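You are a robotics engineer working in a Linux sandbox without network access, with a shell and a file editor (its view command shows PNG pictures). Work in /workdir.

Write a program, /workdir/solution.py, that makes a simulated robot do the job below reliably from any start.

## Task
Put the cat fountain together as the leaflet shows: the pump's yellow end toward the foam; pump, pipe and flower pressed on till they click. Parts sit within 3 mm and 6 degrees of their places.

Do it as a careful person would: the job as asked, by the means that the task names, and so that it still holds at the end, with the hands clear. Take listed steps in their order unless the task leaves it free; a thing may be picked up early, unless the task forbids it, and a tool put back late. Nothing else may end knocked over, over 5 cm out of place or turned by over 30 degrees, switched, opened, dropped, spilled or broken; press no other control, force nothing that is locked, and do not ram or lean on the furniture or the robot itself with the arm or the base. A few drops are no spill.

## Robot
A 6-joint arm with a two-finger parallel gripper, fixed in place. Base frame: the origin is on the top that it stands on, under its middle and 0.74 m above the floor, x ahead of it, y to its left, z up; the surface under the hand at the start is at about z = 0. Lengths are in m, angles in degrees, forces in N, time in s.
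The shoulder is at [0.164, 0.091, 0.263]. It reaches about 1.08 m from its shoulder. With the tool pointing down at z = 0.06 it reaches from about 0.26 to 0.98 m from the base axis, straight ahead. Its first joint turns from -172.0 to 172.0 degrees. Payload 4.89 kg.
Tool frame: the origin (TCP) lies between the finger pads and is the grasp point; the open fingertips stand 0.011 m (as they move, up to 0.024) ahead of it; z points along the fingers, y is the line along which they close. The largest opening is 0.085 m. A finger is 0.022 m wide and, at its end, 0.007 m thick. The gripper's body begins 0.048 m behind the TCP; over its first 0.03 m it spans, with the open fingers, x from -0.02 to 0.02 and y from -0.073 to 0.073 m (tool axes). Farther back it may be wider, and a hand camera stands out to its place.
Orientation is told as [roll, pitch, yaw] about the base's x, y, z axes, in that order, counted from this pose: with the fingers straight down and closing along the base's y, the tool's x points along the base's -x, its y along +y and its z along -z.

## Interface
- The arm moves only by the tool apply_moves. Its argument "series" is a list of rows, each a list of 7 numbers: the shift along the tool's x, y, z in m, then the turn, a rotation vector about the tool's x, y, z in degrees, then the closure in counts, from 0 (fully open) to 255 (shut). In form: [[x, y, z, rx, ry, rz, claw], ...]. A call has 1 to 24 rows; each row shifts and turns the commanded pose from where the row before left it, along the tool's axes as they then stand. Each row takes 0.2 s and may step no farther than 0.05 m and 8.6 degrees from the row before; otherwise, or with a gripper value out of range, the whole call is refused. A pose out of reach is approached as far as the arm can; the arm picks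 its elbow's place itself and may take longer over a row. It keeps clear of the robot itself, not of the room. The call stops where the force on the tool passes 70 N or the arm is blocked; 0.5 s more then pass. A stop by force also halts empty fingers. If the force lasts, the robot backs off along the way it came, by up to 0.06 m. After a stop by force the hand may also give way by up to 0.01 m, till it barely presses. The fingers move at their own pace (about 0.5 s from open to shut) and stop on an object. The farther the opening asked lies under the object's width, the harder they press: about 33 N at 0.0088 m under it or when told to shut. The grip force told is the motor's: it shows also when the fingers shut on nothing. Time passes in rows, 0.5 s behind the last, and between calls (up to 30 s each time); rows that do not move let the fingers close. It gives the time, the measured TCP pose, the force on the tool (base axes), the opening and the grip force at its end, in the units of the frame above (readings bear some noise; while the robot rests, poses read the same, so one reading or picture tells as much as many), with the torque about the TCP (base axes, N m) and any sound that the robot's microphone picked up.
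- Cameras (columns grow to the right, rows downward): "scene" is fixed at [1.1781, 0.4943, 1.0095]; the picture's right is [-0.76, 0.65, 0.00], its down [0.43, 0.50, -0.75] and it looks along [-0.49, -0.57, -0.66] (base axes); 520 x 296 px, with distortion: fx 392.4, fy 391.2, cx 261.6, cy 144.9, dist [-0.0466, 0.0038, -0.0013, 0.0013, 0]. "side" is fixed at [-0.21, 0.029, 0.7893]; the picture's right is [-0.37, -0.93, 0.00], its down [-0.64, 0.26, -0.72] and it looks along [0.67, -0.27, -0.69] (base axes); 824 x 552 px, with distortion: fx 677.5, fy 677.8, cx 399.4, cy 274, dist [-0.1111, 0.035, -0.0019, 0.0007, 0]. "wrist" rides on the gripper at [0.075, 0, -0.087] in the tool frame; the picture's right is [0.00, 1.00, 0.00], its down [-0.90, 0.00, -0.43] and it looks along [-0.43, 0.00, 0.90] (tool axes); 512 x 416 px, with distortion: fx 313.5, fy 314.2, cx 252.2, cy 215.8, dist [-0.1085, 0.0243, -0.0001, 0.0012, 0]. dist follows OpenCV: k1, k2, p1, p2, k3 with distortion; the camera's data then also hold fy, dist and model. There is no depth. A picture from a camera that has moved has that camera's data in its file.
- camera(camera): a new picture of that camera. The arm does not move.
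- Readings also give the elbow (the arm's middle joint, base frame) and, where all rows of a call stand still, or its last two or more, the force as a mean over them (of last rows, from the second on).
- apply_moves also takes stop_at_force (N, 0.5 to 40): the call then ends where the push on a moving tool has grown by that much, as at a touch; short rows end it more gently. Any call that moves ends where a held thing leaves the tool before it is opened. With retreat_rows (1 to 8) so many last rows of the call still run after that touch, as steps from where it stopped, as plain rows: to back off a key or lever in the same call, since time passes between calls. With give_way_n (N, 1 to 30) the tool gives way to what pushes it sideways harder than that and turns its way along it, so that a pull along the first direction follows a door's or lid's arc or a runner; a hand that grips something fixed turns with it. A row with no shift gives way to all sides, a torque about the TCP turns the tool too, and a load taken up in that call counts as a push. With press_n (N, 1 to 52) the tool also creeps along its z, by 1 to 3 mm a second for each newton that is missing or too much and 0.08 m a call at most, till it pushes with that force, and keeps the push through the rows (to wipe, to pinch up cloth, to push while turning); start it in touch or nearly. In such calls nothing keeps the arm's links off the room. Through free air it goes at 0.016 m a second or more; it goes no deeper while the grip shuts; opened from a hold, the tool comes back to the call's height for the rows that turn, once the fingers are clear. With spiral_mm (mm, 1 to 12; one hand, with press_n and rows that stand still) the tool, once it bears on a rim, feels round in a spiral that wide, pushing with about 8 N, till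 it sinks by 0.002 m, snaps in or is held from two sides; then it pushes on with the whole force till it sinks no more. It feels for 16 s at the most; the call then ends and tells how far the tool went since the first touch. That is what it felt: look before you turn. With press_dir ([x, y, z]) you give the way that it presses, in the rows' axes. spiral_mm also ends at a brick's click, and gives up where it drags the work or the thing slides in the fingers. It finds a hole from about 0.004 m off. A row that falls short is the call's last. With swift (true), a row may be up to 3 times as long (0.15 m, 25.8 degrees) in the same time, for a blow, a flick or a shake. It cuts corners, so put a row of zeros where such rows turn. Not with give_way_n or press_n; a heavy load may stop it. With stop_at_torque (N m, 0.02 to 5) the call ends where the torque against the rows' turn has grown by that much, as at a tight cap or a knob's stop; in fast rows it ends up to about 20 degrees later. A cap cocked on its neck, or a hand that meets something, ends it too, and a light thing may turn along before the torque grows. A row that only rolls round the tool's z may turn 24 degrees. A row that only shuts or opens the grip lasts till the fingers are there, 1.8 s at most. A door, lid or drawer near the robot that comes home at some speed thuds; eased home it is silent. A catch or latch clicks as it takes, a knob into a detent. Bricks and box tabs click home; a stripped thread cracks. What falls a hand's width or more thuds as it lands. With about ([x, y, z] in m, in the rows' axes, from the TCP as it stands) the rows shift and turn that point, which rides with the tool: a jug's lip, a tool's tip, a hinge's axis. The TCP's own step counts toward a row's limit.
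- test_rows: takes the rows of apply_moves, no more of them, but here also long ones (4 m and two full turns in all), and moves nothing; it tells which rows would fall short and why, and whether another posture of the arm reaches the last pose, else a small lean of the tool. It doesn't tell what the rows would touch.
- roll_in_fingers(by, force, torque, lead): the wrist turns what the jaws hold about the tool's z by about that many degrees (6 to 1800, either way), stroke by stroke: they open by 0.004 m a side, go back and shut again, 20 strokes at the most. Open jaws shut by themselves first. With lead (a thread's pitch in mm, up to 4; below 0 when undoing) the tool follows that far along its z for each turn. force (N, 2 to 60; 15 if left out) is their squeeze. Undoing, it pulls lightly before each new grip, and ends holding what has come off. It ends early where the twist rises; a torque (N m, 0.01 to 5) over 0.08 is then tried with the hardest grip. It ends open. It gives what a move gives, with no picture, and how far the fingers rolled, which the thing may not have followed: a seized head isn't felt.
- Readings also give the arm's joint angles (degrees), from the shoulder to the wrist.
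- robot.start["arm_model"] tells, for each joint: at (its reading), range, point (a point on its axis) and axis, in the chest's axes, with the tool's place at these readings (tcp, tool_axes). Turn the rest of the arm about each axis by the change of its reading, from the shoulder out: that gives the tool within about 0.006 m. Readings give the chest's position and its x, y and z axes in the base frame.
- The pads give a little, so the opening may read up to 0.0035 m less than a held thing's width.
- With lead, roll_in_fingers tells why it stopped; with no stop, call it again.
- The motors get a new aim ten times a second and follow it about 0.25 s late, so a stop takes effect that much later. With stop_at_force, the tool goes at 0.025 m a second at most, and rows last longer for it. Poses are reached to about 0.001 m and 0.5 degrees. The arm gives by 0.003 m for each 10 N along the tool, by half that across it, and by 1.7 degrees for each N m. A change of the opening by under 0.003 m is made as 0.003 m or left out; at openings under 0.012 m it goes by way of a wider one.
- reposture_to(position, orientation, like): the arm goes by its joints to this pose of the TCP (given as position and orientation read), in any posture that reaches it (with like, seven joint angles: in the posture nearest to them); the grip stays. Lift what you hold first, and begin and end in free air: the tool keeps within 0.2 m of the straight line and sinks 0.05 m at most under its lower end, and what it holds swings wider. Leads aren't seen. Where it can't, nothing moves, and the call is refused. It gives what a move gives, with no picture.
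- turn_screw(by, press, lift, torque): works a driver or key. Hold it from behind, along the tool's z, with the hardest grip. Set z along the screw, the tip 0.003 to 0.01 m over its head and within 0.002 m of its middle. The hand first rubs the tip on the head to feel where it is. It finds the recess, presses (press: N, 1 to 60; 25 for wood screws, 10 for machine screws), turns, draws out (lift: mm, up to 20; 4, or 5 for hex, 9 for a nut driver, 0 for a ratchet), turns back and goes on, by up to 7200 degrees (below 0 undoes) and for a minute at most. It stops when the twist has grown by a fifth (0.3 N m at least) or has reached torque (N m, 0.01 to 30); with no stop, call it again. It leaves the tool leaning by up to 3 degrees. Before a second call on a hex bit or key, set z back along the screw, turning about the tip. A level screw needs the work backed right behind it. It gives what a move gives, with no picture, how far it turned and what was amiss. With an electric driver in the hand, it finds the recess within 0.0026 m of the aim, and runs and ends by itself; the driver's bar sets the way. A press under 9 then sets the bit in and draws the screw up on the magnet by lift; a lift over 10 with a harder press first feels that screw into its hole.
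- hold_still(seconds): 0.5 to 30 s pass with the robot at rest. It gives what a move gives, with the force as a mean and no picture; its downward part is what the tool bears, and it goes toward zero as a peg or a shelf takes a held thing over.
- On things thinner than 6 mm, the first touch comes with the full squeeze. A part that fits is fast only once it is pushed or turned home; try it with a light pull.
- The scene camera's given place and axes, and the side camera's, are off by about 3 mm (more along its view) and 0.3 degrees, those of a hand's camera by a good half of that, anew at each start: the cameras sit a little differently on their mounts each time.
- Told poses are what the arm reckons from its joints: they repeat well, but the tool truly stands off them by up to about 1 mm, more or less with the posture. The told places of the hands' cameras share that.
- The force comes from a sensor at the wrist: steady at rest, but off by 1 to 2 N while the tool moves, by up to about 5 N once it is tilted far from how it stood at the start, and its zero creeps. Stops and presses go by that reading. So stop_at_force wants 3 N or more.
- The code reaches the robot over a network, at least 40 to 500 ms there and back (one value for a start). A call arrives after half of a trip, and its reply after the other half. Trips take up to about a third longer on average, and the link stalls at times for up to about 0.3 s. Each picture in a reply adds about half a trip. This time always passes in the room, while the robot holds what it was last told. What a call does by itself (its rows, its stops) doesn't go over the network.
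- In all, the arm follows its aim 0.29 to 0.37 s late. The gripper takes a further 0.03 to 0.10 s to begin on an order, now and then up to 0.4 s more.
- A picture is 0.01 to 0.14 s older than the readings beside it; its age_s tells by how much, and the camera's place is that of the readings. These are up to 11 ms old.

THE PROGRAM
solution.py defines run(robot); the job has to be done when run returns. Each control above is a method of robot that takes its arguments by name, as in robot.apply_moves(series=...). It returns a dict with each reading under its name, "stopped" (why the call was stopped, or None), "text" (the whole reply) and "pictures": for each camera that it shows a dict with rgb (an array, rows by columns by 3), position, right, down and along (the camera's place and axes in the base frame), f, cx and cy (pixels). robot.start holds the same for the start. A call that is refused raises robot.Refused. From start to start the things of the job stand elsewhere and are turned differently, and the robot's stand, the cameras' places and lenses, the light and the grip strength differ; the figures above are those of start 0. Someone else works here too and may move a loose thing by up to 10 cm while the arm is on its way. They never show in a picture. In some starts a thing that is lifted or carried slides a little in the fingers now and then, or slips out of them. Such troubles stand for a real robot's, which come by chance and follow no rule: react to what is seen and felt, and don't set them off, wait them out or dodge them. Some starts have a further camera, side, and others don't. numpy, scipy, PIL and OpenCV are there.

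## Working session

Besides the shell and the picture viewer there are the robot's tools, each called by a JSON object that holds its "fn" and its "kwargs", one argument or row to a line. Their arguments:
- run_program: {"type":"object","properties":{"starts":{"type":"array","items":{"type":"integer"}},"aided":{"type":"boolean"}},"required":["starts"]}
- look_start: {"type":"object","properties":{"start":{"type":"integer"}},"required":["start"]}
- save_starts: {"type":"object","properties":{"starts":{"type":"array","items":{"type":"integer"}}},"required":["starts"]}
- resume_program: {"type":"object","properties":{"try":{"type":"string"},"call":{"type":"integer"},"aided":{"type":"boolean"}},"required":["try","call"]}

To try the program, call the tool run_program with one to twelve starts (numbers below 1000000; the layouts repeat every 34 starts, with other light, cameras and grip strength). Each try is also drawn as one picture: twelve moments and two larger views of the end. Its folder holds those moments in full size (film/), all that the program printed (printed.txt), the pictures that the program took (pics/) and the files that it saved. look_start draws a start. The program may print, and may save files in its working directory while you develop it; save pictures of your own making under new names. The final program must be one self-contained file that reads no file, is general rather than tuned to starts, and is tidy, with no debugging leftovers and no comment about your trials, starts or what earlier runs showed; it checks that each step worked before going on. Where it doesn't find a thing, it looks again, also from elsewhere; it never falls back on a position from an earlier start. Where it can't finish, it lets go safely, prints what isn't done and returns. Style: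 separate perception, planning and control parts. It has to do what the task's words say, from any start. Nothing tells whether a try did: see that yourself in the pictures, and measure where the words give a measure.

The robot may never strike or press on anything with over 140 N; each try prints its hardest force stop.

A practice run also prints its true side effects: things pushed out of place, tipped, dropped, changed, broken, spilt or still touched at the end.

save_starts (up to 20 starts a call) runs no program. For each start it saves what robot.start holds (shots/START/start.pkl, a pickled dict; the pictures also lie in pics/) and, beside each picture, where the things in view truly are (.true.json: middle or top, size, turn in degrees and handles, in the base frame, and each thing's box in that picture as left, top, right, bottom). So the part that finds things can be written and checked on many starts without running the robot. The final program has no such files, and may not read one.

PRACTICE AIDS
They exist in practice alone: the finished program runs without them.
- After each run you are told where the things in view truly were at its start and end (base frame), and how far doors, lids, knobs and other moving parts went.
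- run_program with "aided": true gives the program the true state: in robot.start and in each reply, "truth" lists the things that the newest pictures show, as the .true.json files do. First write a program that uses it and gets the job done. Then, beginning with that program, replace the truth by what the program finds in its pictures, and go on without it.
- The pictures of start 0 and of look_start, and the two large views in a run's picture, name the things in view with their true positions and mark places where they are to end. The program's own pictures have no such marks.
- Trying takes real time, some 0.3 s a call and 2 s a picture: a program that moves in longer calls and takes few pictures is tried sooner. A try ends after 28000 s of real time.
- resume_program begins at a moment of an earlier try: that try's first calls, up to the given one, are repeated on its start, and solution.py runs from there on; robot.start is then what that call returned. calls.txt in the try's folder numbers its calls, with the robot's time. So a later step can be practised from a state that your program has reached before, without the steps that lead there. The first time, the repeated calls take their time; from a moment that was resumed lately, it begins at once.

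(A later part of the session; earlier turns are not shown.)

View /workdir/dev/a.png

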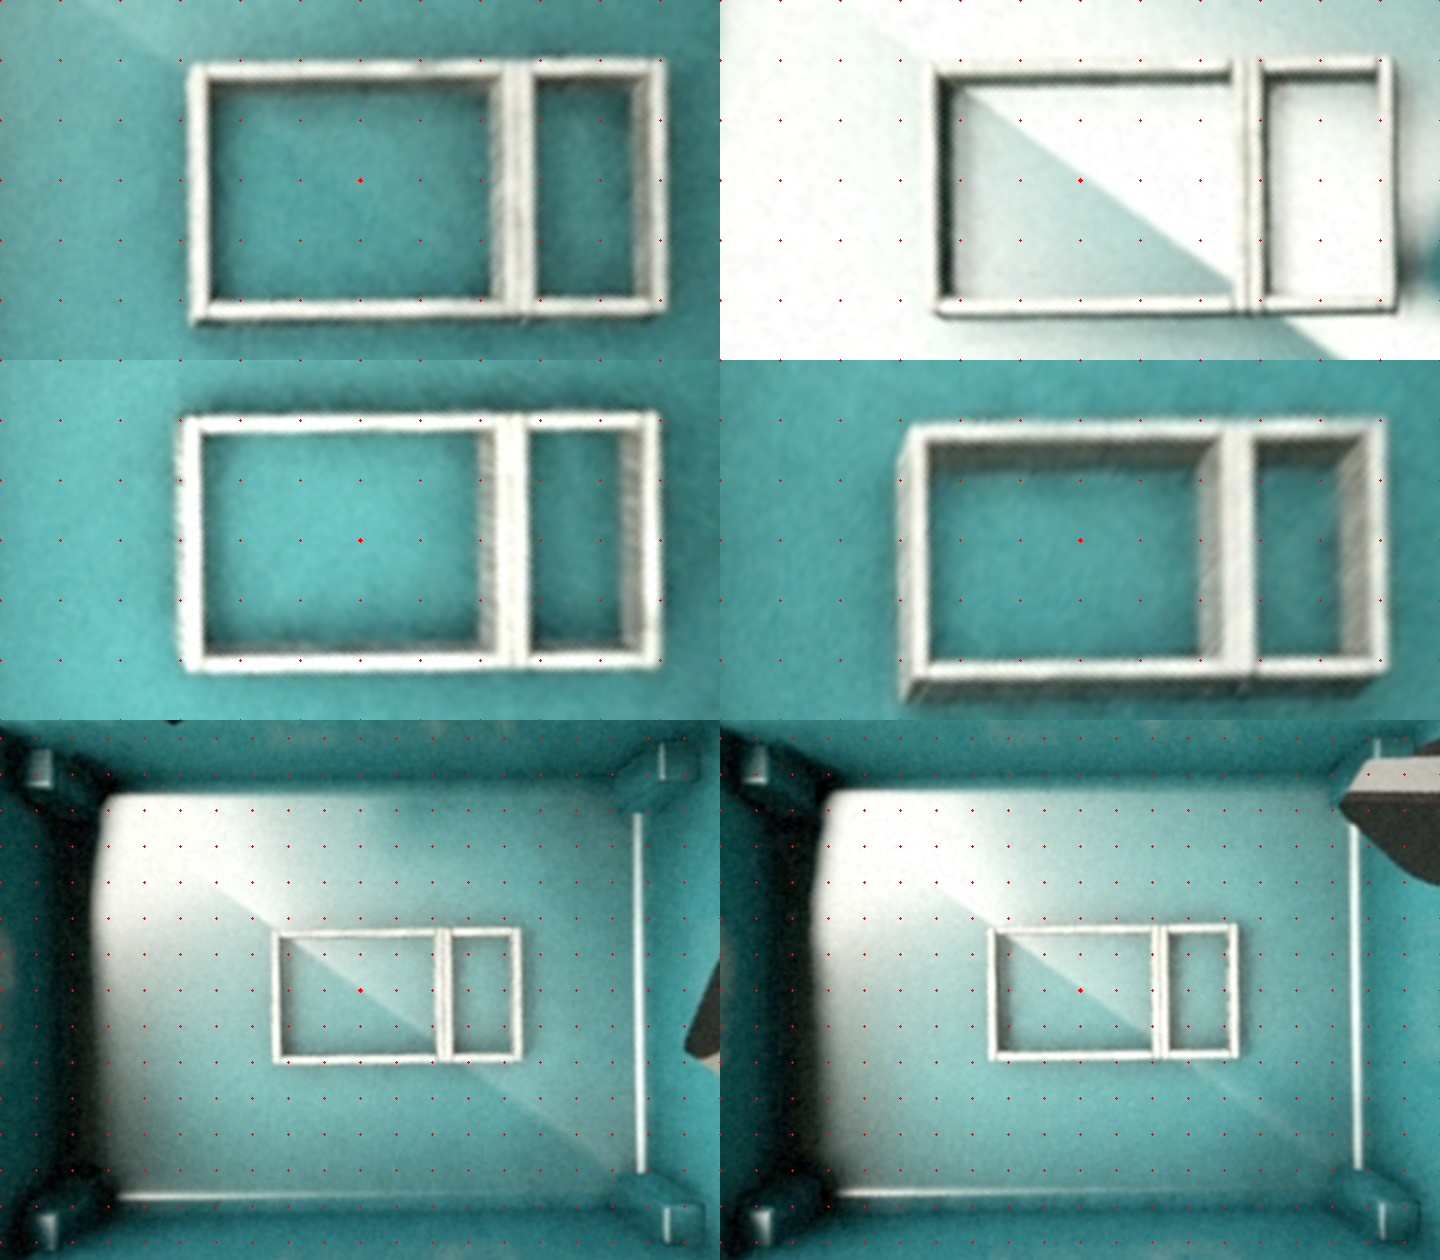

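```bash
cd /workdir; head -70 runs/007_start17/printed.txt; ls -la . dev src; cat solution.py | head -150
```

```text
go [ 0.5  -0.1   0.15] -> [0.5002, -0.1, 0.15] [0.0, 0.0, 0.0] None [0.4, 0.0, 0.5] [-30.1, 9.2, 0.0, 128.7, 137.9, 90.0, -30.0] [] 1.6
[0, 0, 0, 0, 0, 0] 1 {} [0.5001, -0.1001, 0.1501] [0.0, -0.1, 0.0] [0.1, -0.2, 0.5] 2.6 None
[0, 0, 0, 0, 0, 0] 1 {} [0.5001, -0.1001, 0.1501] [0.0, -0.1, 0.0] [0.1, 0.0, 0.3] 3.6 None
[0, 0, 0, 0, 0, 0] 1 {} [0.5001, -0.1001, 0.1501] [0.0, -0.1, 0.0] [0.1, 0.0, 0.5] 4.6 None
[0, 0, 0, 0, 0, 0] 1 {} [0.5001, -0.1001, 0.1501] [0.0, -0.1, 0.0] [0.4, 0.1, 0.6] 5.6 None
[0.0003, 0, 0, 0, 0, 0] 1 {} [0.5001, -0.1001, 0.1501] [0.0, -0.1, 0.0] [0.4, 0.0, 0.7] 6.5 None
[0.0003, 0, 0, 0, 0, 0] 1 {} [0.4987, -0.0999, 0.1496] [0.0, -0.1, 0.0] [0.0, -0.1, 0.5] 7.5 None
[0.0003, 0, 0, 0, 0, 0] 1 {} [0.4991, -0.0998, 0.1495] [0.0, -0.1, 0.0] [0.1, 0.2, 0.5] 8.5 None
[0.0003, 0, 0, 0, 0, 0] 1 {} [0.4991, -0.0998, 0.1495] [0.0, -0.1, 0.0] [0.0, 0.0, 0.4] 9.5 None
[0.0003, 0, 0, 0, 0, 0] 1 {} [0.4991, -0.0998, 0.1495] [0.0, -0.1, 0.0] [0.2, 0.1, 0.5] 10.5 None
[0.0003, 0, 0, 0, 0, 0] 1 {} [0.498, -0.1001, 0.1498] [0.0, -0.1, 0.0] [0.5, -0.1, 0.8] 11.5 None
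[0.0003, 0, 0, 0, 0, 0] 1 {} [0.4981, -0.1001, 0.1498] [0.0, -0.1, 0.0] [0.3, -0.2, 0.5] 12.5 None
[0.0003, 0, 0, 0, 0, 0] 1 {} [0.4981, -0.1001, 0.1498] [0.0, -0.1, 0.0] [0.3, -0.3, 0.5] 13.5 None
[0.0003, 0, 0, 0, 0, 0] 1 {} [0.4973, -0.1004, 0.1495] [0.0, -0.1, 0.0] [0.1, 0.3, 0.7] 14.5 None
[0.0003, 0, 0, 0, 0, 0] 1 {} [0.4967, -0.0999, 0.1497] [0.0, -0.1, 0.0] [0.0, 0.2, 0.3] 15.4 None
[0, 0.0003, 0, 0, 0, 0] 1 {} [0.4966, -0.0999, 0.1496] [0.0, -0.1, 0.0] [0.1, 0.1, 0.4] 16.4 None
[0, 0.0003, 0, 0, 0, 0] 1 {} [0.4966, -0.0999, 0.1496] [0.0, -0.1, 0.0] [0.1, 0.2, 0.6] 17.4 None
[0, 0.0003, 0, 0, 0, 0] 1 {} [0.4973, -0.099, 0.1497] [0.0, -0.1, 0.0] [0.0, 0.1, 0.4] 18.4 None
[0, 0.0003, 0, 0, 0, 0] 1 {} [0.4974, -0.099, 0.1497] [0.0, -0.1, 0.0] [0.2, -0.1, 0.6] 19.4 None
[0, 0.0003, 0, 0, 0, 0] 1 {} [0.4967, -0.0984, 0.1496] [0.0, -0.1, 0.0] [-0.1, -0.2, 0.7] 20.4 None
[0, 0.0003, 0, 0, 0, 0] 1 {} [0.4966, -0.0984, 0.1495] [0.0, -0.1, 0.0] [0.2, -0.2, 0.7] 21.4 None
[0, 0.0003, 0, 0, 0, 0] 1 {} [0.4967, -0.0984, 0.1496] [0.0, -0.1, 0.0] [-0.2, -0.1, 0.6] 22.4 None
[0, 0.0003, 0, 0, 0, 0] 1 {} [0.4974, -0.0974, 0.1495] [0.0, -0.1, 0.0] [0.0, -0.2, 0.6] 23.4 None
[0, 0.0003, 0, 0, 0, 0] 1 {} [0.4975, -0.0974, 0.1495] [0.0, -0.1, 0.0] [-0.2, -0.1, 0.3] 24.4 None
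[0, 0.0003, 0, 0, 0, 0] 1 {} [0.4967, -0.0969, 0.1495] [0.0, -0.1, 0.0] [0.2, -0.2, 0.1] 25.3 None
[0, 0, 0, 0.2, 0, 0] 1 {} [0.4967, -0.0969, 0.1495] [0.0, -0.1, 0.0] [-0.2, -0.2, 0.2] 26.3 None
[0, 0, 0, 0.2, 0, 0] 1 {} [0.4967, -0.0969, 0.1494] [-0.4, 0.3, 0.0] [-0.1, -0.1, 0.2] 27.3 None
[0, 0, 0, 0.2, 0, 0] 1 {} [0.4966, -0.0968, 0.1494] [-0.7, 0.0, 0.0] [-0.1, -0.4, 0.5] 28.3 None
[0, 0, 0, 0.2, 0, 0] 1 {} [0.4966, -0.0968, 0.1494] [-0.7, -0.1, 0.0] [-0.2, -0.7, 0.6] 29.3 None
[0, 0, 0, 0.2, 0, 0] 1 {} [0.4966, -0.0968, 0.1494] [-0.7, -0.1, 0.0] [0.0, -0.7, 0.4] 30.3 None
[0, 0, 0, 0.2, 0, 0] 1 {} [0.4967, -0.0966, 0.1494] [-1.4, -0.1, 0.0] [0.3, -0.3, 0.3] 31.3 None
[0, 0, 0.01, 0, 0, 0] 1 {} [0.4967, -0.0968, 0.1401] [-1.4, 0.0, 0.0] [0.1, 0.1, 0.7] 32.3 None
[0, 0, -0.01, 0, 0, 0] 1 {} [0.4966, -0.0964, 0.15] [-1.4, 0.0, 0.0] [-0.6, -0.2, -0.3] 33.2 None
[0, 0, 0.01, 0, 0, 0] 1 {} [0.4966, -0.0968, 0.1399] [-1.4, 0.0, 0.0] [-0.2, 0.0, 0.5] 34.2 None
[0, 0, -0.01, 0, 0, 0] 1 {} [0.4965, -0.0964, 0.15] [-1.4, 0.0, 0.0] [-0.1, -0.1, 0.4] 35.2 None
[0, 0, 0.01, 0, 0, 0] 1 {} [0.4969, -0.0968, 0.1396] [-1.4, 0.0, 0.0] [0.2, -0.1, 0.9] 36.4 None
[0, 0, -0.01, 0, 0, 0] 1 {} [0.4966, -0.0966, 0.1495] [-1.4, 0.0, 0.0] [0.0, 0.0, 0.1] 37.4 None
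[0, 0, 0.01, 0, 0, 0] 1 {} [0.4968, -0.0968, 0.1397] [-1.4, 0.0, 0.0] [-0.1, -0.1, 0.9] 38.3 None
[0, 0, -0.01, 0, 0, 0] 1 {} [0.4969, -0.0967, 0.1496] [-1.4, 0.0, 0.0] [0.0, -0.4, -0.2] 39.3 None
[0, 0, 0.002, 0, 0, 0] 5 {'stop_at_force': 5} [0.4972, -0.0968, 0.1402] [-1.4, 0.0, 0.0] [-0.2, 0.1, 1.1] 41.1 None
[0, 0, -0.002, 0, 0, 0] 5 {'stop_at_force': 5} [0.4968, -0.0969, 0.1496] [-1.4, 0.0, 0.0] [-0.1, -0.3, 0.2] 42.9 None
[0, 0, 0.002, 0, 0, 0] 5 {'stop_at_force': 5} [0.4972, -0.0967, 0.1399] [-1.4, 0.0, 0.0] [-0.2, -0.4, 0.8] 44.7 None
[0, 0, -0.002, 0, 0, 0] 5 {'stop_at_force': 5} [0.497, -0.0969, 0.1498] [-1.4, 0.0, 0.0] [0.1, 0.3, 0.2] 46.5 None
[0, 0, 0.002, 0, 0, 0] 5 {'stop_at_force': 5} [0.4972, -0.0972, 0.14] [-1.4, 0.0, 0.0] [-0.3, -0.3, 0.9] 48.3 None
[0, 0, -0.002, 0, 0, 0] 5 {'stop_at_force': 5} [0.4971, -0.0971, 0.15] [-1.4, 0.0, 0.0] [0.0, -0.4, -0.1] 50.1 None
[0.4972, -0.0971, 0.15] [-1.4, 0.0, 0.0] [0.2, -0.7, 0.2] [0.0, -0.45, 0.16]
[0.4972, -0.0971, 0.15] [-1.4, 0.0, 0.0] [0.1, -0.5, 0.3] [0.04, -0.44, 0.15]
[0.4972, -0.0971, 0.15] [-1.4, 0.0, 0.0] [0.2, -0.3, 0.0] [0.05, -0.46, 0.18]
[ 0.4221 -0.0947  0.2375]
[ 0.4221 -0.0947  0.2375]
go [ 0.5  -0.1   0.15] -> [0.4999, -0.1, 0.1499] [0.0, -0.1, 0.0] None [0.0, -0.4, 0.3] [-30.1, 9.1, 0.0, 128.7, 138.0, 90.0, -30.1] [] 54.7
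go [ 0.5  -0.1   0.15] -> [0.4997, -0.0997, 0.1499] [0.0, -0.1, 0.0] None [-0.1, -0.4, 0.6] [-30.1, 9.1, 0.0, 128.8, 138.0, 90.0, -30.1] [] 55.6
go [ 0.52 -0.08  0.18] -> [0.5199, -0.0797, 0.1798] [0.3, 0.3, 9.9] None [-0.1, -0.4, 0.2] [-26.5, 7.7, 0.0, 124.2, 131.5, 90.0, -36.5] [] 56.9
go [ 0.52 -0.08  0.18] -> [0.5207, -0.0805, 0.1802] [-0.1, 0.0, 9.9] None [0.0, -0.3, 0.0] [-26.5, 7.6, 0.0, 124.3, 132.1, 90.1, -36.4] [] 57.8
go [ 0.5  -0.1   0.15] -> [0.4998, -0.0999, 0.1502] [0.1, 0.0, 0.1] None [-0.1, 0.0, 0.8] [-30.1, 9.1, 0.0, 128.7, 137.8, 89.9, -30.3] [] 59.0
go [ 0.5  -0.1   0.15] -> [0.4998, -0.0999, 0.1503] [0.0, 0.0, 0.1] None [0.2, 0.1, 0.6] [-30.1, 9.1, 0.0, 128.7, 137.7, 90.0, -30.2] [] 60.0
go [ 0.52 -0.08  0.18] -> [0.5202, -0.0805, 0.1798] [-0.2, 0.1, 10.0] None [-0.2, 0.1, 0.2] [-26.5, 7.6, 0.0, 124.4, 132.1, 90.2, -36.4] [] 61.2
go [ 0.52 -0.08  0.18] -> [0.5195, -0.0796, 0.1796] [-0.1, 0.0, 9.9] None [-0.4, 0.2, 0.5] [-26.5, 7.5, 0.0, 124.6, 132.2, 90.1, -36.4] [] 62.2
go [ 0.5  -0.1   0.15] -> [0.5002, -0.0996, 0.1501] [0.2, -0.4, 0.0] None [0.2, -0.1, 0.7] [-30.3, 9.0, 0.0, 128.9, 138.1, 89.6, -30.2] [] 63.4
go [ 0.5  -0.1   0.15] -> [0.5002, -0.1014, 0.1503] [0.2, 0.3, 0.0] None [0.4, 0.2, 0.6] [-30.2, 9.3, 0.0, 128.3, 137.2, 90.0, -30.2] [] 64.4
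go [ 0.52 -0.08  0.18] -> [0.5194, -0.079, 0.1797] [-0.2, 0.1, 9.9] None [-0.3, -0.4, 0.2] [-26.3, 7.6, 0.0, 124.5, 132.0, 90.2, -36.2] [] 65.6
go [ 0.52 -0.08  0.18] -> [0.5209, -0.0803, 0.1796] [0.1, -0.2, 10.2] None [-0.2, -0.2, 0.3] [-26.6, 7.6, 0.0, 124.4, 132.2, 89.8, -36.9] [] 66.6
go [ 0.5  -0.1   0.15] -> [0.4996, -0.0997, 0.1505] [-0.1, 0.2, 0.1] None [0.1, -0.1, 0.9] [-30.0, 9.1, 0.0, 128.6, 137.6, 90.2, -30.0] [] 67.8
go [ 0.5  -0.1   0.15] -> [0.4995, -0.0998, 0.1494] [0.2, -0.1, 0.1] None [-0.2, -0.4, 1.1] [-30.2, 9.1, 0.0, 128.8, 138.0, 89.8, -30.3] [] 68.8
go [ 0.52 -0.08  0.18] -> [0.5204, -0.0801, 0.1804] [-0.3, 0.1, 9.9] None [-0.2, -0.4, 0.0] [-26.4, 7.6, 0.0, 124.4, 132.1, 90.3, -36.3] [] 69.9
go [ 0.52 -0.08  0.18] -> [0.5202, -0.0801, 0.1804] [-0.2, 0.0, 9.9] None [-0.3, -0.2, 0.2] [-26.4, 7.6, 0.0, 124.4, 132.1, 90.2, -36.3] [] 70.9
grip 255 0.0 32.2
go [ 0.45 -0.05  0.04] -> [0.4492, -0.0501, 0.0401] [-0.1, 0.0, 0.1] None [0.3, -0.3, 0.6] [-27.3, 21.7, 0.0, 141.7, 163.4, 90.1, -27.3] [] 74.1
[0, 0, 0.002, 0, 0, 0] 12 {'stop_at_force': 4} [0.4494, -0.0501, 0.0242] [-0.1, 0.0, 0.1] [0.2, -0.3, 1.5] 76.8 stopped in row 10: the force on the tool changed by as much as was asked; the commanded pose now lies on the row's line, as far along as the tool got
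time_s: 76.8
.:
total 32
drwxr-xr-x  7 agent agent 4096 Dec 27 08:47 .
drwxr-xr-x 22 root  root  4096 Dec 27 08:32 ..
drwxr-xr-x  3 agent agent 4096 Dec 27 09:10 dev
drwxr-xr-x  2 agent agent 4096 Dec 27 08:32 pics
drwxr-xr-x  7 agent agent 4096 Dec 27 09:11 runs
drwxr-xr-x 36 agent agent 4096 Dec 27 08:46 shots
-rw-r--r--  1 agent agent 3989 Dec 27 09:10 solution.py
drwxr-xr-x  3 agent agent 4096 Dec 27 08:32 start0

dev:
total 15372
drwxr-xr-x 3 agent agent    4096 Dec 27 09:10 .
drwxr-xr-x 7 agent agent    4096 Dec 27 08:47 ..
-rw-r--r-- 1 agent agent 1991493 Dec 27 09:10 a.png
-rw-r--r-- 1 agent agent 1915637 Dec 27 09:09 b.png
-rw-r--r-- 1 agent agent    3764 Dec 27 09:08 ba.py
-rw-r--r-- 1 agent agent 2215704 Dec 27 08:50 c.png
-rw-r--r-- 1 agent agent     374 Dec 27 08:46 common.py
-rw-r--r-- 1 agent agent  952165 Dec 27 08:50 d.png
-rw-r--r-- 1 agent agent    2620 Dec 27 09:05 exl.py
-rw-r--r-- 1 agent agent    1962 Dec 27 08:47 explore_lib.py
-rw-r--r-- 1 agent agent     658 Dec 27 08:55 kin.py
-rw-r--r-- 1 agent agent   28200 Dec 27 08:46 layouts.txt
-rw-r--r-- 1 agent agent     663 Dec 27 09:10 m2.py
-rw-r--r-- 1 agent agent    3201 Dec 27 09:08 proto_models.py
-rw-r--r-- 1 agent agent    1558 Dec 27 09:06 rect.py
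-rw-r--r-- 1 agent agent    3197 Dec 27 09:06 selfcol.py
-rw-r--r-- 1 agent agent 3045088 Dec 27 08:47 sheet0.png
-rw-r--r-- 1 agent agent 2997886 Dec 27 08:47 sheet1.png
-rw-r--r-- 1 agent agent 2531317 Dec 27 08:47 sheet2.png
drwxr-xr-x 2 agent agent    4096 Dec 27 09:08 src
-rw-r--r-- 1 agent agent    1400 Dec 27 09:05 vis.py
import numpy as np, pickle, cv2
from scipy.spatial.transform import Rotation as Rot
R0=np.diag([-1.,1.,-1.])
CAM_P=np.array([0.075,0,-0.087]); CAM_Z=np.array([-0.428,0,0.904])
def Rof(o): return Rot.from_euler('xyz',o,degrees=True).as_matrix()@R0
def Rdown(yaw,out=0.0):
    return Rot.from_euler('z',yaw,degrees=True).as_matrix()@Rot.from_euler('y',-out,degrees=True).as_matrix()@R0
class Arm:
    def __init__(s,robot):
        s.r=robot; s.last=robot.start; s.claw=0; s.n=0
    @property
    def p(s): return np.array(s.last['position'],float)
    @property
    def R(s): return Rof(s.last['orientation'])
    def rows(s,p,R,step=0.045,turn=8.0):
        p0,Ra=s.p,s.R
        rv=Rot.from_matrix(Ra.T@R).as_rotvec()
        n=int(max(1,np.ceil(np.linalg.norm(p-p0)/step),np.ceil(np.degrees(np.linalg.norm(rv))/turn)))
        rows=[];Rc=Ra
        for i in range(n):
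            rows.append([*(Rc.T@(p-p0)/n),*np.degrees(rv/n),s.claw]); Rc=Rc@Rot.from_rotvec(rv/n).as_matrix()
        return [[float(x) for x in r] for r in rows]
    def go(s,p,R,step=0.045,**kw):
        rows=s.rows(np.array(p,float),R,step)
        for i in range(0,len(rows),24):
            s.last=s.r.apply_moves(series=rows[i:i+24],**kw)
            if s.last['stopped']: break
        print('go',np.round(p,4),'->',s.last['position'],s.last['orientation'],s.last['stopped'],s.last['contact_force'],s.last['joint angles'],list(s.last.get('pictures',{})),s.last['time_s'])
        return s.last
    def grip(s,claw):
        s.claw=claw; s.last=s.r.apply_moves(series=[[0,0,0,0,0,0,claw]]); print('grip',claw,s.last['grip_width'],s.last['finger_force']); return s.last
    def shot(s,name,cam='wrist'):
        d=s.r.camera(camera=cam); 
        pickle.dump(d,open(name+'.pkl','wb')); cv2.imwrite(name+'.png',d['pictures'][cam]['rgb'][:,:,::-1]); return d
    def view(s,target,dist,yaw,out):
        R=Rdown(yaw,out); c=np.array(target)-dist*(R@CAM_Z)
        return s.go(c-R@CAM_P,R)
def ik(p,R):
    z=R[:,2]; W=p-0.242*z-[0.06,0,0.2631]
    r=np.hypot(W[0],W[1])
    if r<0.14: return None
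    j1=np.arctan2(W[1],W[0])-np.arcsin(0.134/r)
    l=np.array([-np.sin(j1),np.cos(j1),0]); e=np.array([np.cos(j1),np.sin(j1),0])
    a=np.cross(z,l); a/=np.linalg.norm(a)
    w1=W-0.1*a-0.134*l
    rho,h=w1@e,w1[2]; D=np.hypot(rho,h)
    c=(D*D-0.425**2-0.392**2)/(2*0.425*0.392)
    if abs(c)>1: return None
    j3=np.arccos(c); j2=np.arctan2(rho,h)-np.arctan2(0.392*np.sin(j3),0.425+0.392*c)
    j4=j2+j3+np.pi/2-np.arctan2(a@e,a[2])
    j5=np.arccos(z@l); j6=np.arctan2(np.cross(a,-R[:,0])@z,-a@R[:,0])
    return np.degrees([j1,j2,j3,j4,j5,j6])
def run(robot):
    a=Arm(robot)
    a.go([0.5,-0.1,0.15],Rdown(0,0))
    def st(rows,**kw):
        a.last=robot.apply_moves(series=rows,**kw); print(rows[0][:6],len(rows),kw,a.last['position'],a.last['orientation'],a.last['contact_force'],a.last['time_s'],a.last['stopped'])
    for i in range(4): st([[0,0,0,0,0,0,0]])
    for i in range(10): st([[0.0003,0,0,0,0,0,0]])
    for i in range(10): st([[0,0.0003,0,0,0,0,0]])
    for i in range(6): st([[0,0,0,0.2,0,0,0]])
    for i in range(4): st([[0,0,0.01,0,0,0,0]]); st([[0,0,-0.01,0,0,0,0]])
    for i in range(3): st([[0,0,0.002,0,0,0,0]]*5,stop_at_force=5); st([[0,0,-0.002,0,0,0,0]]*5,stop_at_force=5)
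    for i in range(3):
        a.last=robot.hold_still(seconds=0.5); print(a.last['position'],a.last['orientation'],a.last['contact_force'],a.last.get('mean force'))
    for i in range(2): print(robot.camera(camera='wrist')['pictures']['wrist']['position'])
    for i in range(8):
        a.go([0.5,-0.1,0.15]+np.array([0.02,0.02,0.03])*(i%2),Rdown(10*(i%2),0)); a.go([0.5,-0.1,0.15]+np.array([0.02,0.02,0.03])*(i%2),Rdown(10*(i%2),0))
    a.grip(255); a.go([0.45,-0.05,0.04],Rdown(0,0)); st([[0,0,0.002,0,0,0,255]]*12,stop_at_force=4); print(a.last['text']); st([[0,0,0,0,0,0,255]]*3);
    st([[0,0,0,0,0,0,255]]*10,press_n=20); print(a.last['text']); st([[0,0,0,0,0,0,255]]*3); st([[0,0,-0.01,0,0,0,255]]*3)ls: cannot access 'src': No such file or directory
```

```bash
cd /workdir; cat src/a0_head.py src/a1_shapes.py src/a3_fit.py
```

```text
cat: src/a0_head.py: No such file or directory
cat: src/a1_shapes.py: No such file or directory
cat: src/a3_fit.py: No such file or directory
```

```bash
cd /workdir/dev; cat src/a0_head.py src/a1_shapes.py src/a3_fit.py
```

```text
"""Puts the cat fountain together in the order of its leaflet.

Pump, foam, riser pipe, filter holder, two carbon filters, dish and flower go into
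the bowl one after the other. Each part is found by fitting its edge model to the
hand camera's pictures, is measured again in the fingers, is fed in under force
control, and is checked in its place before the next one is fetched.

Sections: geometry, part models, perception, planning, control.
Lengths are in metres, angles in degrees, and poses are 4 x 4 matrices.
"""
import itertools
from collections import namedtuple
from dataclasses import dataclass, field

import cv2
import numpy as np
from scipy import ndimage
from scipy.spatial.transform import Rotation

# ======================================================================================
# Geometry
# ======================================================================================

X, Y, Z = np.eye(3)


def pose(rotation=None, position=(0.0, 0.0, 0.0)):
    matrix = np.eye(4)
    if rotation is not None:
        matrix[:3, :3] = rotation
    matrix[:3, 3] = position
    return matrix


def shift(x=0.0, y=0.0, z=0.0):
    return pose(position=(x, y, z))


def turn(axis, degrees):
    return pose(cv2.Rodrigues(np.radians(degrees) * np.asarray(axis, float))[0])


def nudge(step):
    """Pose from a shift (three lengths) and a rotation vector (three angles)."""
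    return pose(cv2.Rodrigues(np.radians(np.asarray(step[3:6], float)))[0], step[:3])


def flat_pose(x, y, yaw, z=0.0):
    return shift(x, y, z) @ turn(Z, yaw)


def inverse(matrix):
    return pose(matrix[:3, :3].T, -matrix[:3, :3].T @ matrix[:3, 3])


def moved(matrix, points):
    return np.asarray(points, float) @ matrix[:3, :3].T + matrix[:3, 3]


def unit(vectors):
    return vectors / np.maximum(np.linalg.norm(vectors, axis=-1, keepdims=True), 1e-12)


def wrap(angle, period=360.0):
    return (angle + period / 2) % period - period / 2


def heading(vector):
    return np.degrees(np.arctan2(vector[1], vector[0]))


def angle_between(a, b):
    return np.degrees(np.arccos(np.clip(unit(a) @ unit(b), -1.0, 1.0)))


def rotation_vector(matrix):
    return np.degrees(Rotation.from_matrix(matrix[:3, :3]).as_rotvec())


def distance(a, b):
    return float(np.linalg.norm(a[:3, 3] - b[:3, 3]))


class Solid:
    """A convex body: the points p with normals @ p <= offsets."""

    def __init__(self, normals, offsets):
        self.normals, self.offsets = normals, offsets

    @classmethod
    def box(cls, low, high):
        return cls(np.vstack([np.eye(3), -np.eye(3)]), np.r_[high, -np.asarray(low, float)])

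    @classmethod
    def drum(cls, radius, bottom, top, sides=16):
        angles = np.arange(sides) * 2 * np.pi / sides
        normals = np.vstack([np.c_[np.cos(angles), np.sin(angles), 0 * angles], Z, -Z])
        return cls(normals, np.r_[np.full(sides, radius), top, -bottom])

    def at(self, matrix, grown=0.0):
        normals = self.normals @ matrix[:3, :3].T
        return Solid(normals, self.offsets + normals @ matrix[:3, 3] + grown)

    def gaps(self, points):
        """How far each point lies outside (never more than its true distance)."""
        return (points @ self.normals.T - self.offsets).max(axis=-1)

    def hides(self, points):
        """Whether the body lies between the origin and each point."""
        rate = points @ self.normals.T
        share = self.offsets / np.where(np.abs(rate) < 1e-12, 1e-12, rate)
        enters = np.where(rate < 0, share, 0.0).max(axis=1)
        leaves = np.where(rate >= 0, share, 1.0).min(axis=1)
        return np.maximum(enters, 0.0) < np.minimum(leaves, 1.0)


# ======================================================================================
# Part models
# ======================================================================================

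DARKER, EITHER, LIGHTER = -1.0, 0.0, 1.0


def rounded_rectangle(x0, x1, y0, y1, radius=0.0):
    """Corner points, anticlockwise."""
    corners = ((x1, y1, -1, -1), (x0, y1, 1, -1), (x0, y0, 1, 1), (x1, y0, -1, 1))
    points = []
    for quarter, (x, y, sx, sy) in enumerate(corners):
        for angle in np.radians(90 * quarter + np.linspace(0, 90, 4 if radius else 1)):
            points.append((x + radius * (sx + np.cos(angle)), y + radius * (sy + np.sin(angle))))
    return np.array(points)


def circle(radius, count=28):
    angles = np.arange(count) * 2 * np.pi / count
    return np.reshape(radius, (-1, 1)) / np.cos(np.pi / count) * np.c_[np.cos(angles), np.sin(angles)]


class Shape:
    """The edges that a thing shows in a picture, and the solids that it fills.

    An edge sample is directed and has the thing on its left. It shows while its left
    face is turned to the camera and its right face away (a zero normal sets no
    condition). A rounded edge shows one radius farther to the right.
    """

    def __init__(self, spacing=0.002):
        self.spacing = spacing
        self.samples = np.zeros((0, 15))
        self.solids = []

    def edge(self, start, end, left=(0, 0, 0), right=(0, 0, 0), radius=0.0, tone=EITHER, weight=1.0):
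        start, end = np.asarray(start, float), np.asarray(end, float)
        length = np.linalg.norm(end - start)
        count = max(1, round(length / self.spacing))
        points = start + np.outer((np.arange(count) + 0.5) / count, end - start)
        weight *= min(1.0, length / self.spacing)
        common = np.r_[unit(end - start), left, right, radius, tone, weight]
        self.samples = np.vstack([self.samples, np.c_[points, np.tile(common, (count, 1))]])

    def mark(self, outline, z, **look):
        """An outline on a face that looks up."""
        for a, b in zip(outline, np.roll(outline, -1, axis=0)):
            self.edge((*a, z), (*b, z), left=Z, **look)

    def prism(self, outline, bottom, top, foot=0.5, **look):
        """The silhouette of an upright prism; foot weighs its lower edge, often in shadow."""
        sides = unit(np.roll(outline, -1, axis=0) - outline)
        normals = np.c_[sides[:, 1], -sides[:, 0], np.zeros(len(sides))]
        low = dict(look, weight=foot * look.get("weight", 1.0))
        for a, b, normal, before in zip(outline, np.roll(outline, -1, axis=0), normals,
                                        np.roll(normals, 1, axis=0)):
            self.edge((*a, top), (*b, top), Z, normal, **look)
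            self.edge((*b, top), (*a, top), normal, Z, **look)
            self.edge((*a, bottom), (*b, bottom), normal, -Z, **low)
            self.edge((*b, bottom), (*a, bottom), -Z, normal, **low)
            if top - bottom > 0.004:
                self.edge((*a, bottom), (*a, top), before, normal, **look)
                self.edge((*a, top), (*a, bottom), normal, before, **look)

    def block(self, low, high, radius, **look):
        """A box with rounded edges."""
        (x0, y0, z0), (x1, y1, z1) = np.add(low, radius), np.subtract(high, radius)
        self.prism(rounded_rectangle(x0, x1, y0, y1), z0, z1, radius=radius, **look)
        self.solids.append(Solid.box(low, high))

    def cylinder(self, radius, bottom, top, ends=(1.0, 1.0), **look):
        """A cylinder about z; ends weighs its lower and upper rims."""
        self.edge((0, 0, bottom), (0, 0, top), radius=radius, **look)
        self.edge((0, 0, top), (0, 0, bottom), radius=radius, **look)
        rim = circle(radius)
        for a, b in zip(rim, np.roll(rim, -1, axis=0)):
            normal = unit(np.r_[a + b, 0.0])
            for z, end, weight in ((bottom, -Z, ends[0]), (top, Z, ends[1])):
                if weight:
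                    rim_look = dict(look, weight=weight * look.get("weight", 1.0))
                    first, second = ((*a, z), (*b, z)) if end[2] > 0 else ((*b, z), (*a, z))
                    self.edge(first, second, end, normal, **rim_look)
                    self.edge(second, first, normal, end, **rim_look)
        self.solids.append(Solid.drum(radius, bottom, top))

    def slots(self, middle, half_length, half_width, count, z):
        """Two rows of dark slots, a centimetre apart, on both sides of the middle."""
        for x, y in itertools.product((-middle, middle), (np.arange(count) - count // 2) * 0.01):
            self.mark(rounded_rectangle(x - half_length, x + half_length, y - half_width, y + half_width),
                      z, tone=DARKER, weight=0.6)

    def visible(self, place, blockers=()):
        """The samples that show with the shape at this place in the camera's frame."""
        samples = self.samples
        towards = unit(inverse(place)[:3, 3] - samples[:, :3])
        left, right = samples[:, 6:9], samples[:, 9:12]
        shows = (((left * towards).sum(axis=1) > 0) | ~left.any(axis=1)) & ((right * towards).sum(axis=1) <= 0)
        outward = np.cross(samples[:, 3:6], towards)
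        shows &= np.linalg.norm(outward, axis=1) > 0.2
        points = samples[:, :3] + samples[:, 12:13] * unit(outward)
        seen = moved(place, points)
        shows &= seen[:, 2] > 0.02
        for solid in [own.at(place, -0.0007) for own in self.solids] + list(blockers):
            shows[shows] = ~solid.hides(seen[shows])
        return np.flatnonzero(shows), points[shows]


# ======================================================================================
# Perception: pictures and edge fitting
# ======================================================================================

class View:
    """A picture and its camera. The hand camera's also knows where the hand was."""

    def __init__(self, picture, tool=None, opening=None):
        axes = np.column_stack([picture["right"], picture["down"], picture["along"]])
        self.told = pose(Rotation.from_matrix(axes).as_matrix(), picture["position"])
        self.camera = self.told
        self.tool, self.opening = tool, opening
        self.focal = np.array([picture["f"], picture.get("fy", picture["f"])])
        self.centre = np.array([picture["cx"], picture["cy"]])
        self.lens = np.array(picture.get("dist", np.zeros(5)), float)
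        self.rgb = np.asarray(picture["rgb"], np.float32)
        self.size = np.array(self.rgb.shape[1::-1])
        smooth = cv2.GaussianBlur(self.rgb, (0, 0), 0.8)
        self.slopes = [cv2.Sobel(smooth, cv2.CV_32F, dx, 1 - dx, scale=0.125) for dx in (1, 0)]
        steepness = np.sqrt((self.slopes[0] ** 2 + self.slopes[1] ** 2).mean(axis=2))
        self.grain = max(0.4, float(np.percentile(steepness, 40)))

    def pixels(self, points):
        """Where points given in the camera's frame show."""
        flat = np.clip(points[..., :2] / np.maximum(points[..., 2:], 1e-6), -1.5, 1.5)
        x, y = flat[..., 0], flat[..., 1]
        k1, k2, p1, p2, k3 = self.lens
        r2 = x * x + y * y
        gain = 1 + r2 * (k1 + r2 * (k2 + r2 * k3))
        bent = np.stack([x * gain + 2 * p1 * x * y + p2 * (r2 + 2 * x * x),
                         y * gain + p1 * (r2 + 2 * y * y) + 2 * p2 * x * y], axis=-1)
        return self.centre + self.focal * bent

    def project(self, points):
        return self.pixels(moved(inverse(self.camera), points))

    def contains(self, pixels, margin=2):
        return ((pixels >= margin) & (pixels <= self.size - 1 - margin)).all(axis=-1)


def lookup(image, pixels):
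    return cv2.remap(image, pixels.astype(np.float32), None, cv2.INTER_LINEAR, borderMode=cv2.BORDER_REPLICATE)


# A shape in a view: place(x) is its pose in the camera's frame for the unknowns x,
# and the blockers are solids in that frame which may stand in the way.
Sight = namedtuple("Sight", "view shape place blockers")
Fit = namedtuple("Fit", "x score count spread")


class EdgeScan:
    """Edge strength across every visible sample, and how the unknowns would move it."""

    STEP = 0.5

    def __init__(self, sights, x, sigma, reach):
        self.offsets = np.arange(-reach, reach + 0.01, self.STEP)
        scans = [self._scan(sight, x, sigma) for sight in sights]
        self.strength, self.slope, self.weight = (np.concatenate(column) for column in zip(*scans))
        before, middle, after = self.strength[:, :-2], self.strength[:, 1:-1], self.strength[:, 2:]
        self.peaks = np.where((middle > before) & (middle >= after), middle, 0.0)
        bend = np.minimum(before - 2 * middle + after, -1e-9)
        self.peak_at = self.offsets[1:-1] + self.STEP * np.clip(0.5 * (before - after) / bend, -0.5, 0.5)

    def _scan(self, sight, x, sigma):
        view, place = sight.view, sight.place(x)
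        index, points = sight.shape.visible(place, sight.blockers)
        pixels = view.pixels(moved(place, points))
        inside = view.contains(pixels)
        samples, points, pixels = sight.shape.samples[index[inside]], points[inside], pixels[inside]
        if not len(points):
            return np.zeros((0, len(self.offsets))), np.zeros((0, len(x))), np.zeros(0)
        along = unit(view.pixels(moved(place, points + 1e-4 * samples[:, 3:6])) - pixels)
        across = np.c_[-along[:, 1], along[:, 0]]
        slope = np.column_stack([
            ((view.pixels(moved(sight.place(x + 0.01 * step), points)) - pixels) * across).sum(axis=1) / 0.01
            for step in np.diag(sigma)])
        line = pixels[:, None] + self.offsets[None, :, None] * across[:, None]
        gx, gy = (sum(lookup(image, line + side * along[:, None]) for side in (-1.0, 0.0, 1.0)) / 3
                  for image in view.slopes)
        normal = gx * across[:, :1, None] + gy * across[:, 1:, None]
        tangent = gx * along[:, :1, None] + gy * along[:, 1:, None]
        steep = np.sqrt(np.maximum(0.0, (normal ** 2 - 2 * tangent ** 2).mean(axis=2)))
        steep[normal.sum(axis=2) * samples[:, 13:14] > 0] *= 0.25
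        steep = np.maximum(0.0, steep - view.grain)
        return steep / (steep + 2.0 + 2 * view.grain), slope, samples[:, 14]

    def guesses(self, start, keep=6):
        """The best of many trial steps (in units of sigma), spread over the prior."""
        trials = start + np.random.default_rng(0).uniform(-2, 2, (2500, len(start)))
        some = np.linspace(0, len(self.weight) - 1, min(400, len(self.weight))).astype(int)
        width = self.offsets[-1] / 8 / self.STEP
        broad = ndimage.gaussian_filter1d(ndimage.maximum_filter1d(self.strength[some], int(width) + 1), width / 2)
        at = np.rint((trials @ self.slope[some].T - self.offsets[0]) / self.STEP).astype(int)
        within = (at >= 0) & (at < len(self.offsets))
        scores = (broad[np.arange(len(some)), np.clip(at, 0, len(self.offsets) - 1)] * within) @ self.weight[some]
        return trials[np.argsort(-scores)[:keep]]

    def _match(self, step, width):
        miss = self.peak_at - (self.slope @ step)[:, None]
        merit = self.peaks * np.exp(-0.5 * (miss / width) ** 2)
        rows, best = np.arange(len(merit)), merit.argmax(axis=1)
        return miss[rows, best], merit[rows, best] * self.weight

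    def settle(self, step, prior, widths):
        """Robust least squares from a first step; gives the step, its score and its covariance."""
        for width in widths:
            miss, merit = self._match(step, width)
            stiffness = self.slope.T @ (self.slope * merit[:, None]) * 0.3 + np.eye(len(step))
            step = step + np.linalg.solve(stiffness, self.slope.T @ (merit * miss) * 0.3 + prior - step)
        score = self._match(step, 0.8)[1].sum() / self.weight.sum()
        return step, score, np.linalg.inv(stiffness)


def fit_edges(sights, sigma, reach=16.0, start=None):
    """The unknowns x, expected within sigma of zero, that best lay the shapes on the pictures."""
    sigma = np.asarray(sigma, float)
    x = np.zeros(len(sigma)) if start is None else np.array(start, float)
    for stage, span in enumerate((reach, 5.0, 3.0)):
        scan = EdgeScan(sights, x, sigma, span)
        if len(scan.weight) < 12:
            return Fit(x, 0.0, 0, sigma)
        prior, steps, widths = -x / sigma, [np.zeros(len(x))], (1.5, 1.0, 0.8, 0.7, 0.7)
        if stage == 0 and reach > 5:
            steps, widths = steps + list(scan.guesses(prior)), (3.0, 2.5, 2.0) + widths
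        results = [scan.settle(step, prior, widths) for step in steps]
        step, score, covariance = max(results, key=lambda result: result[1] - 0.002 * ((result[0] - prior) ** 2).sum())
        x = x + step * sigma
    return Fit(x, score, len(scan.weight), np.sqrt(np.diag(covariance)) * sigma)
```

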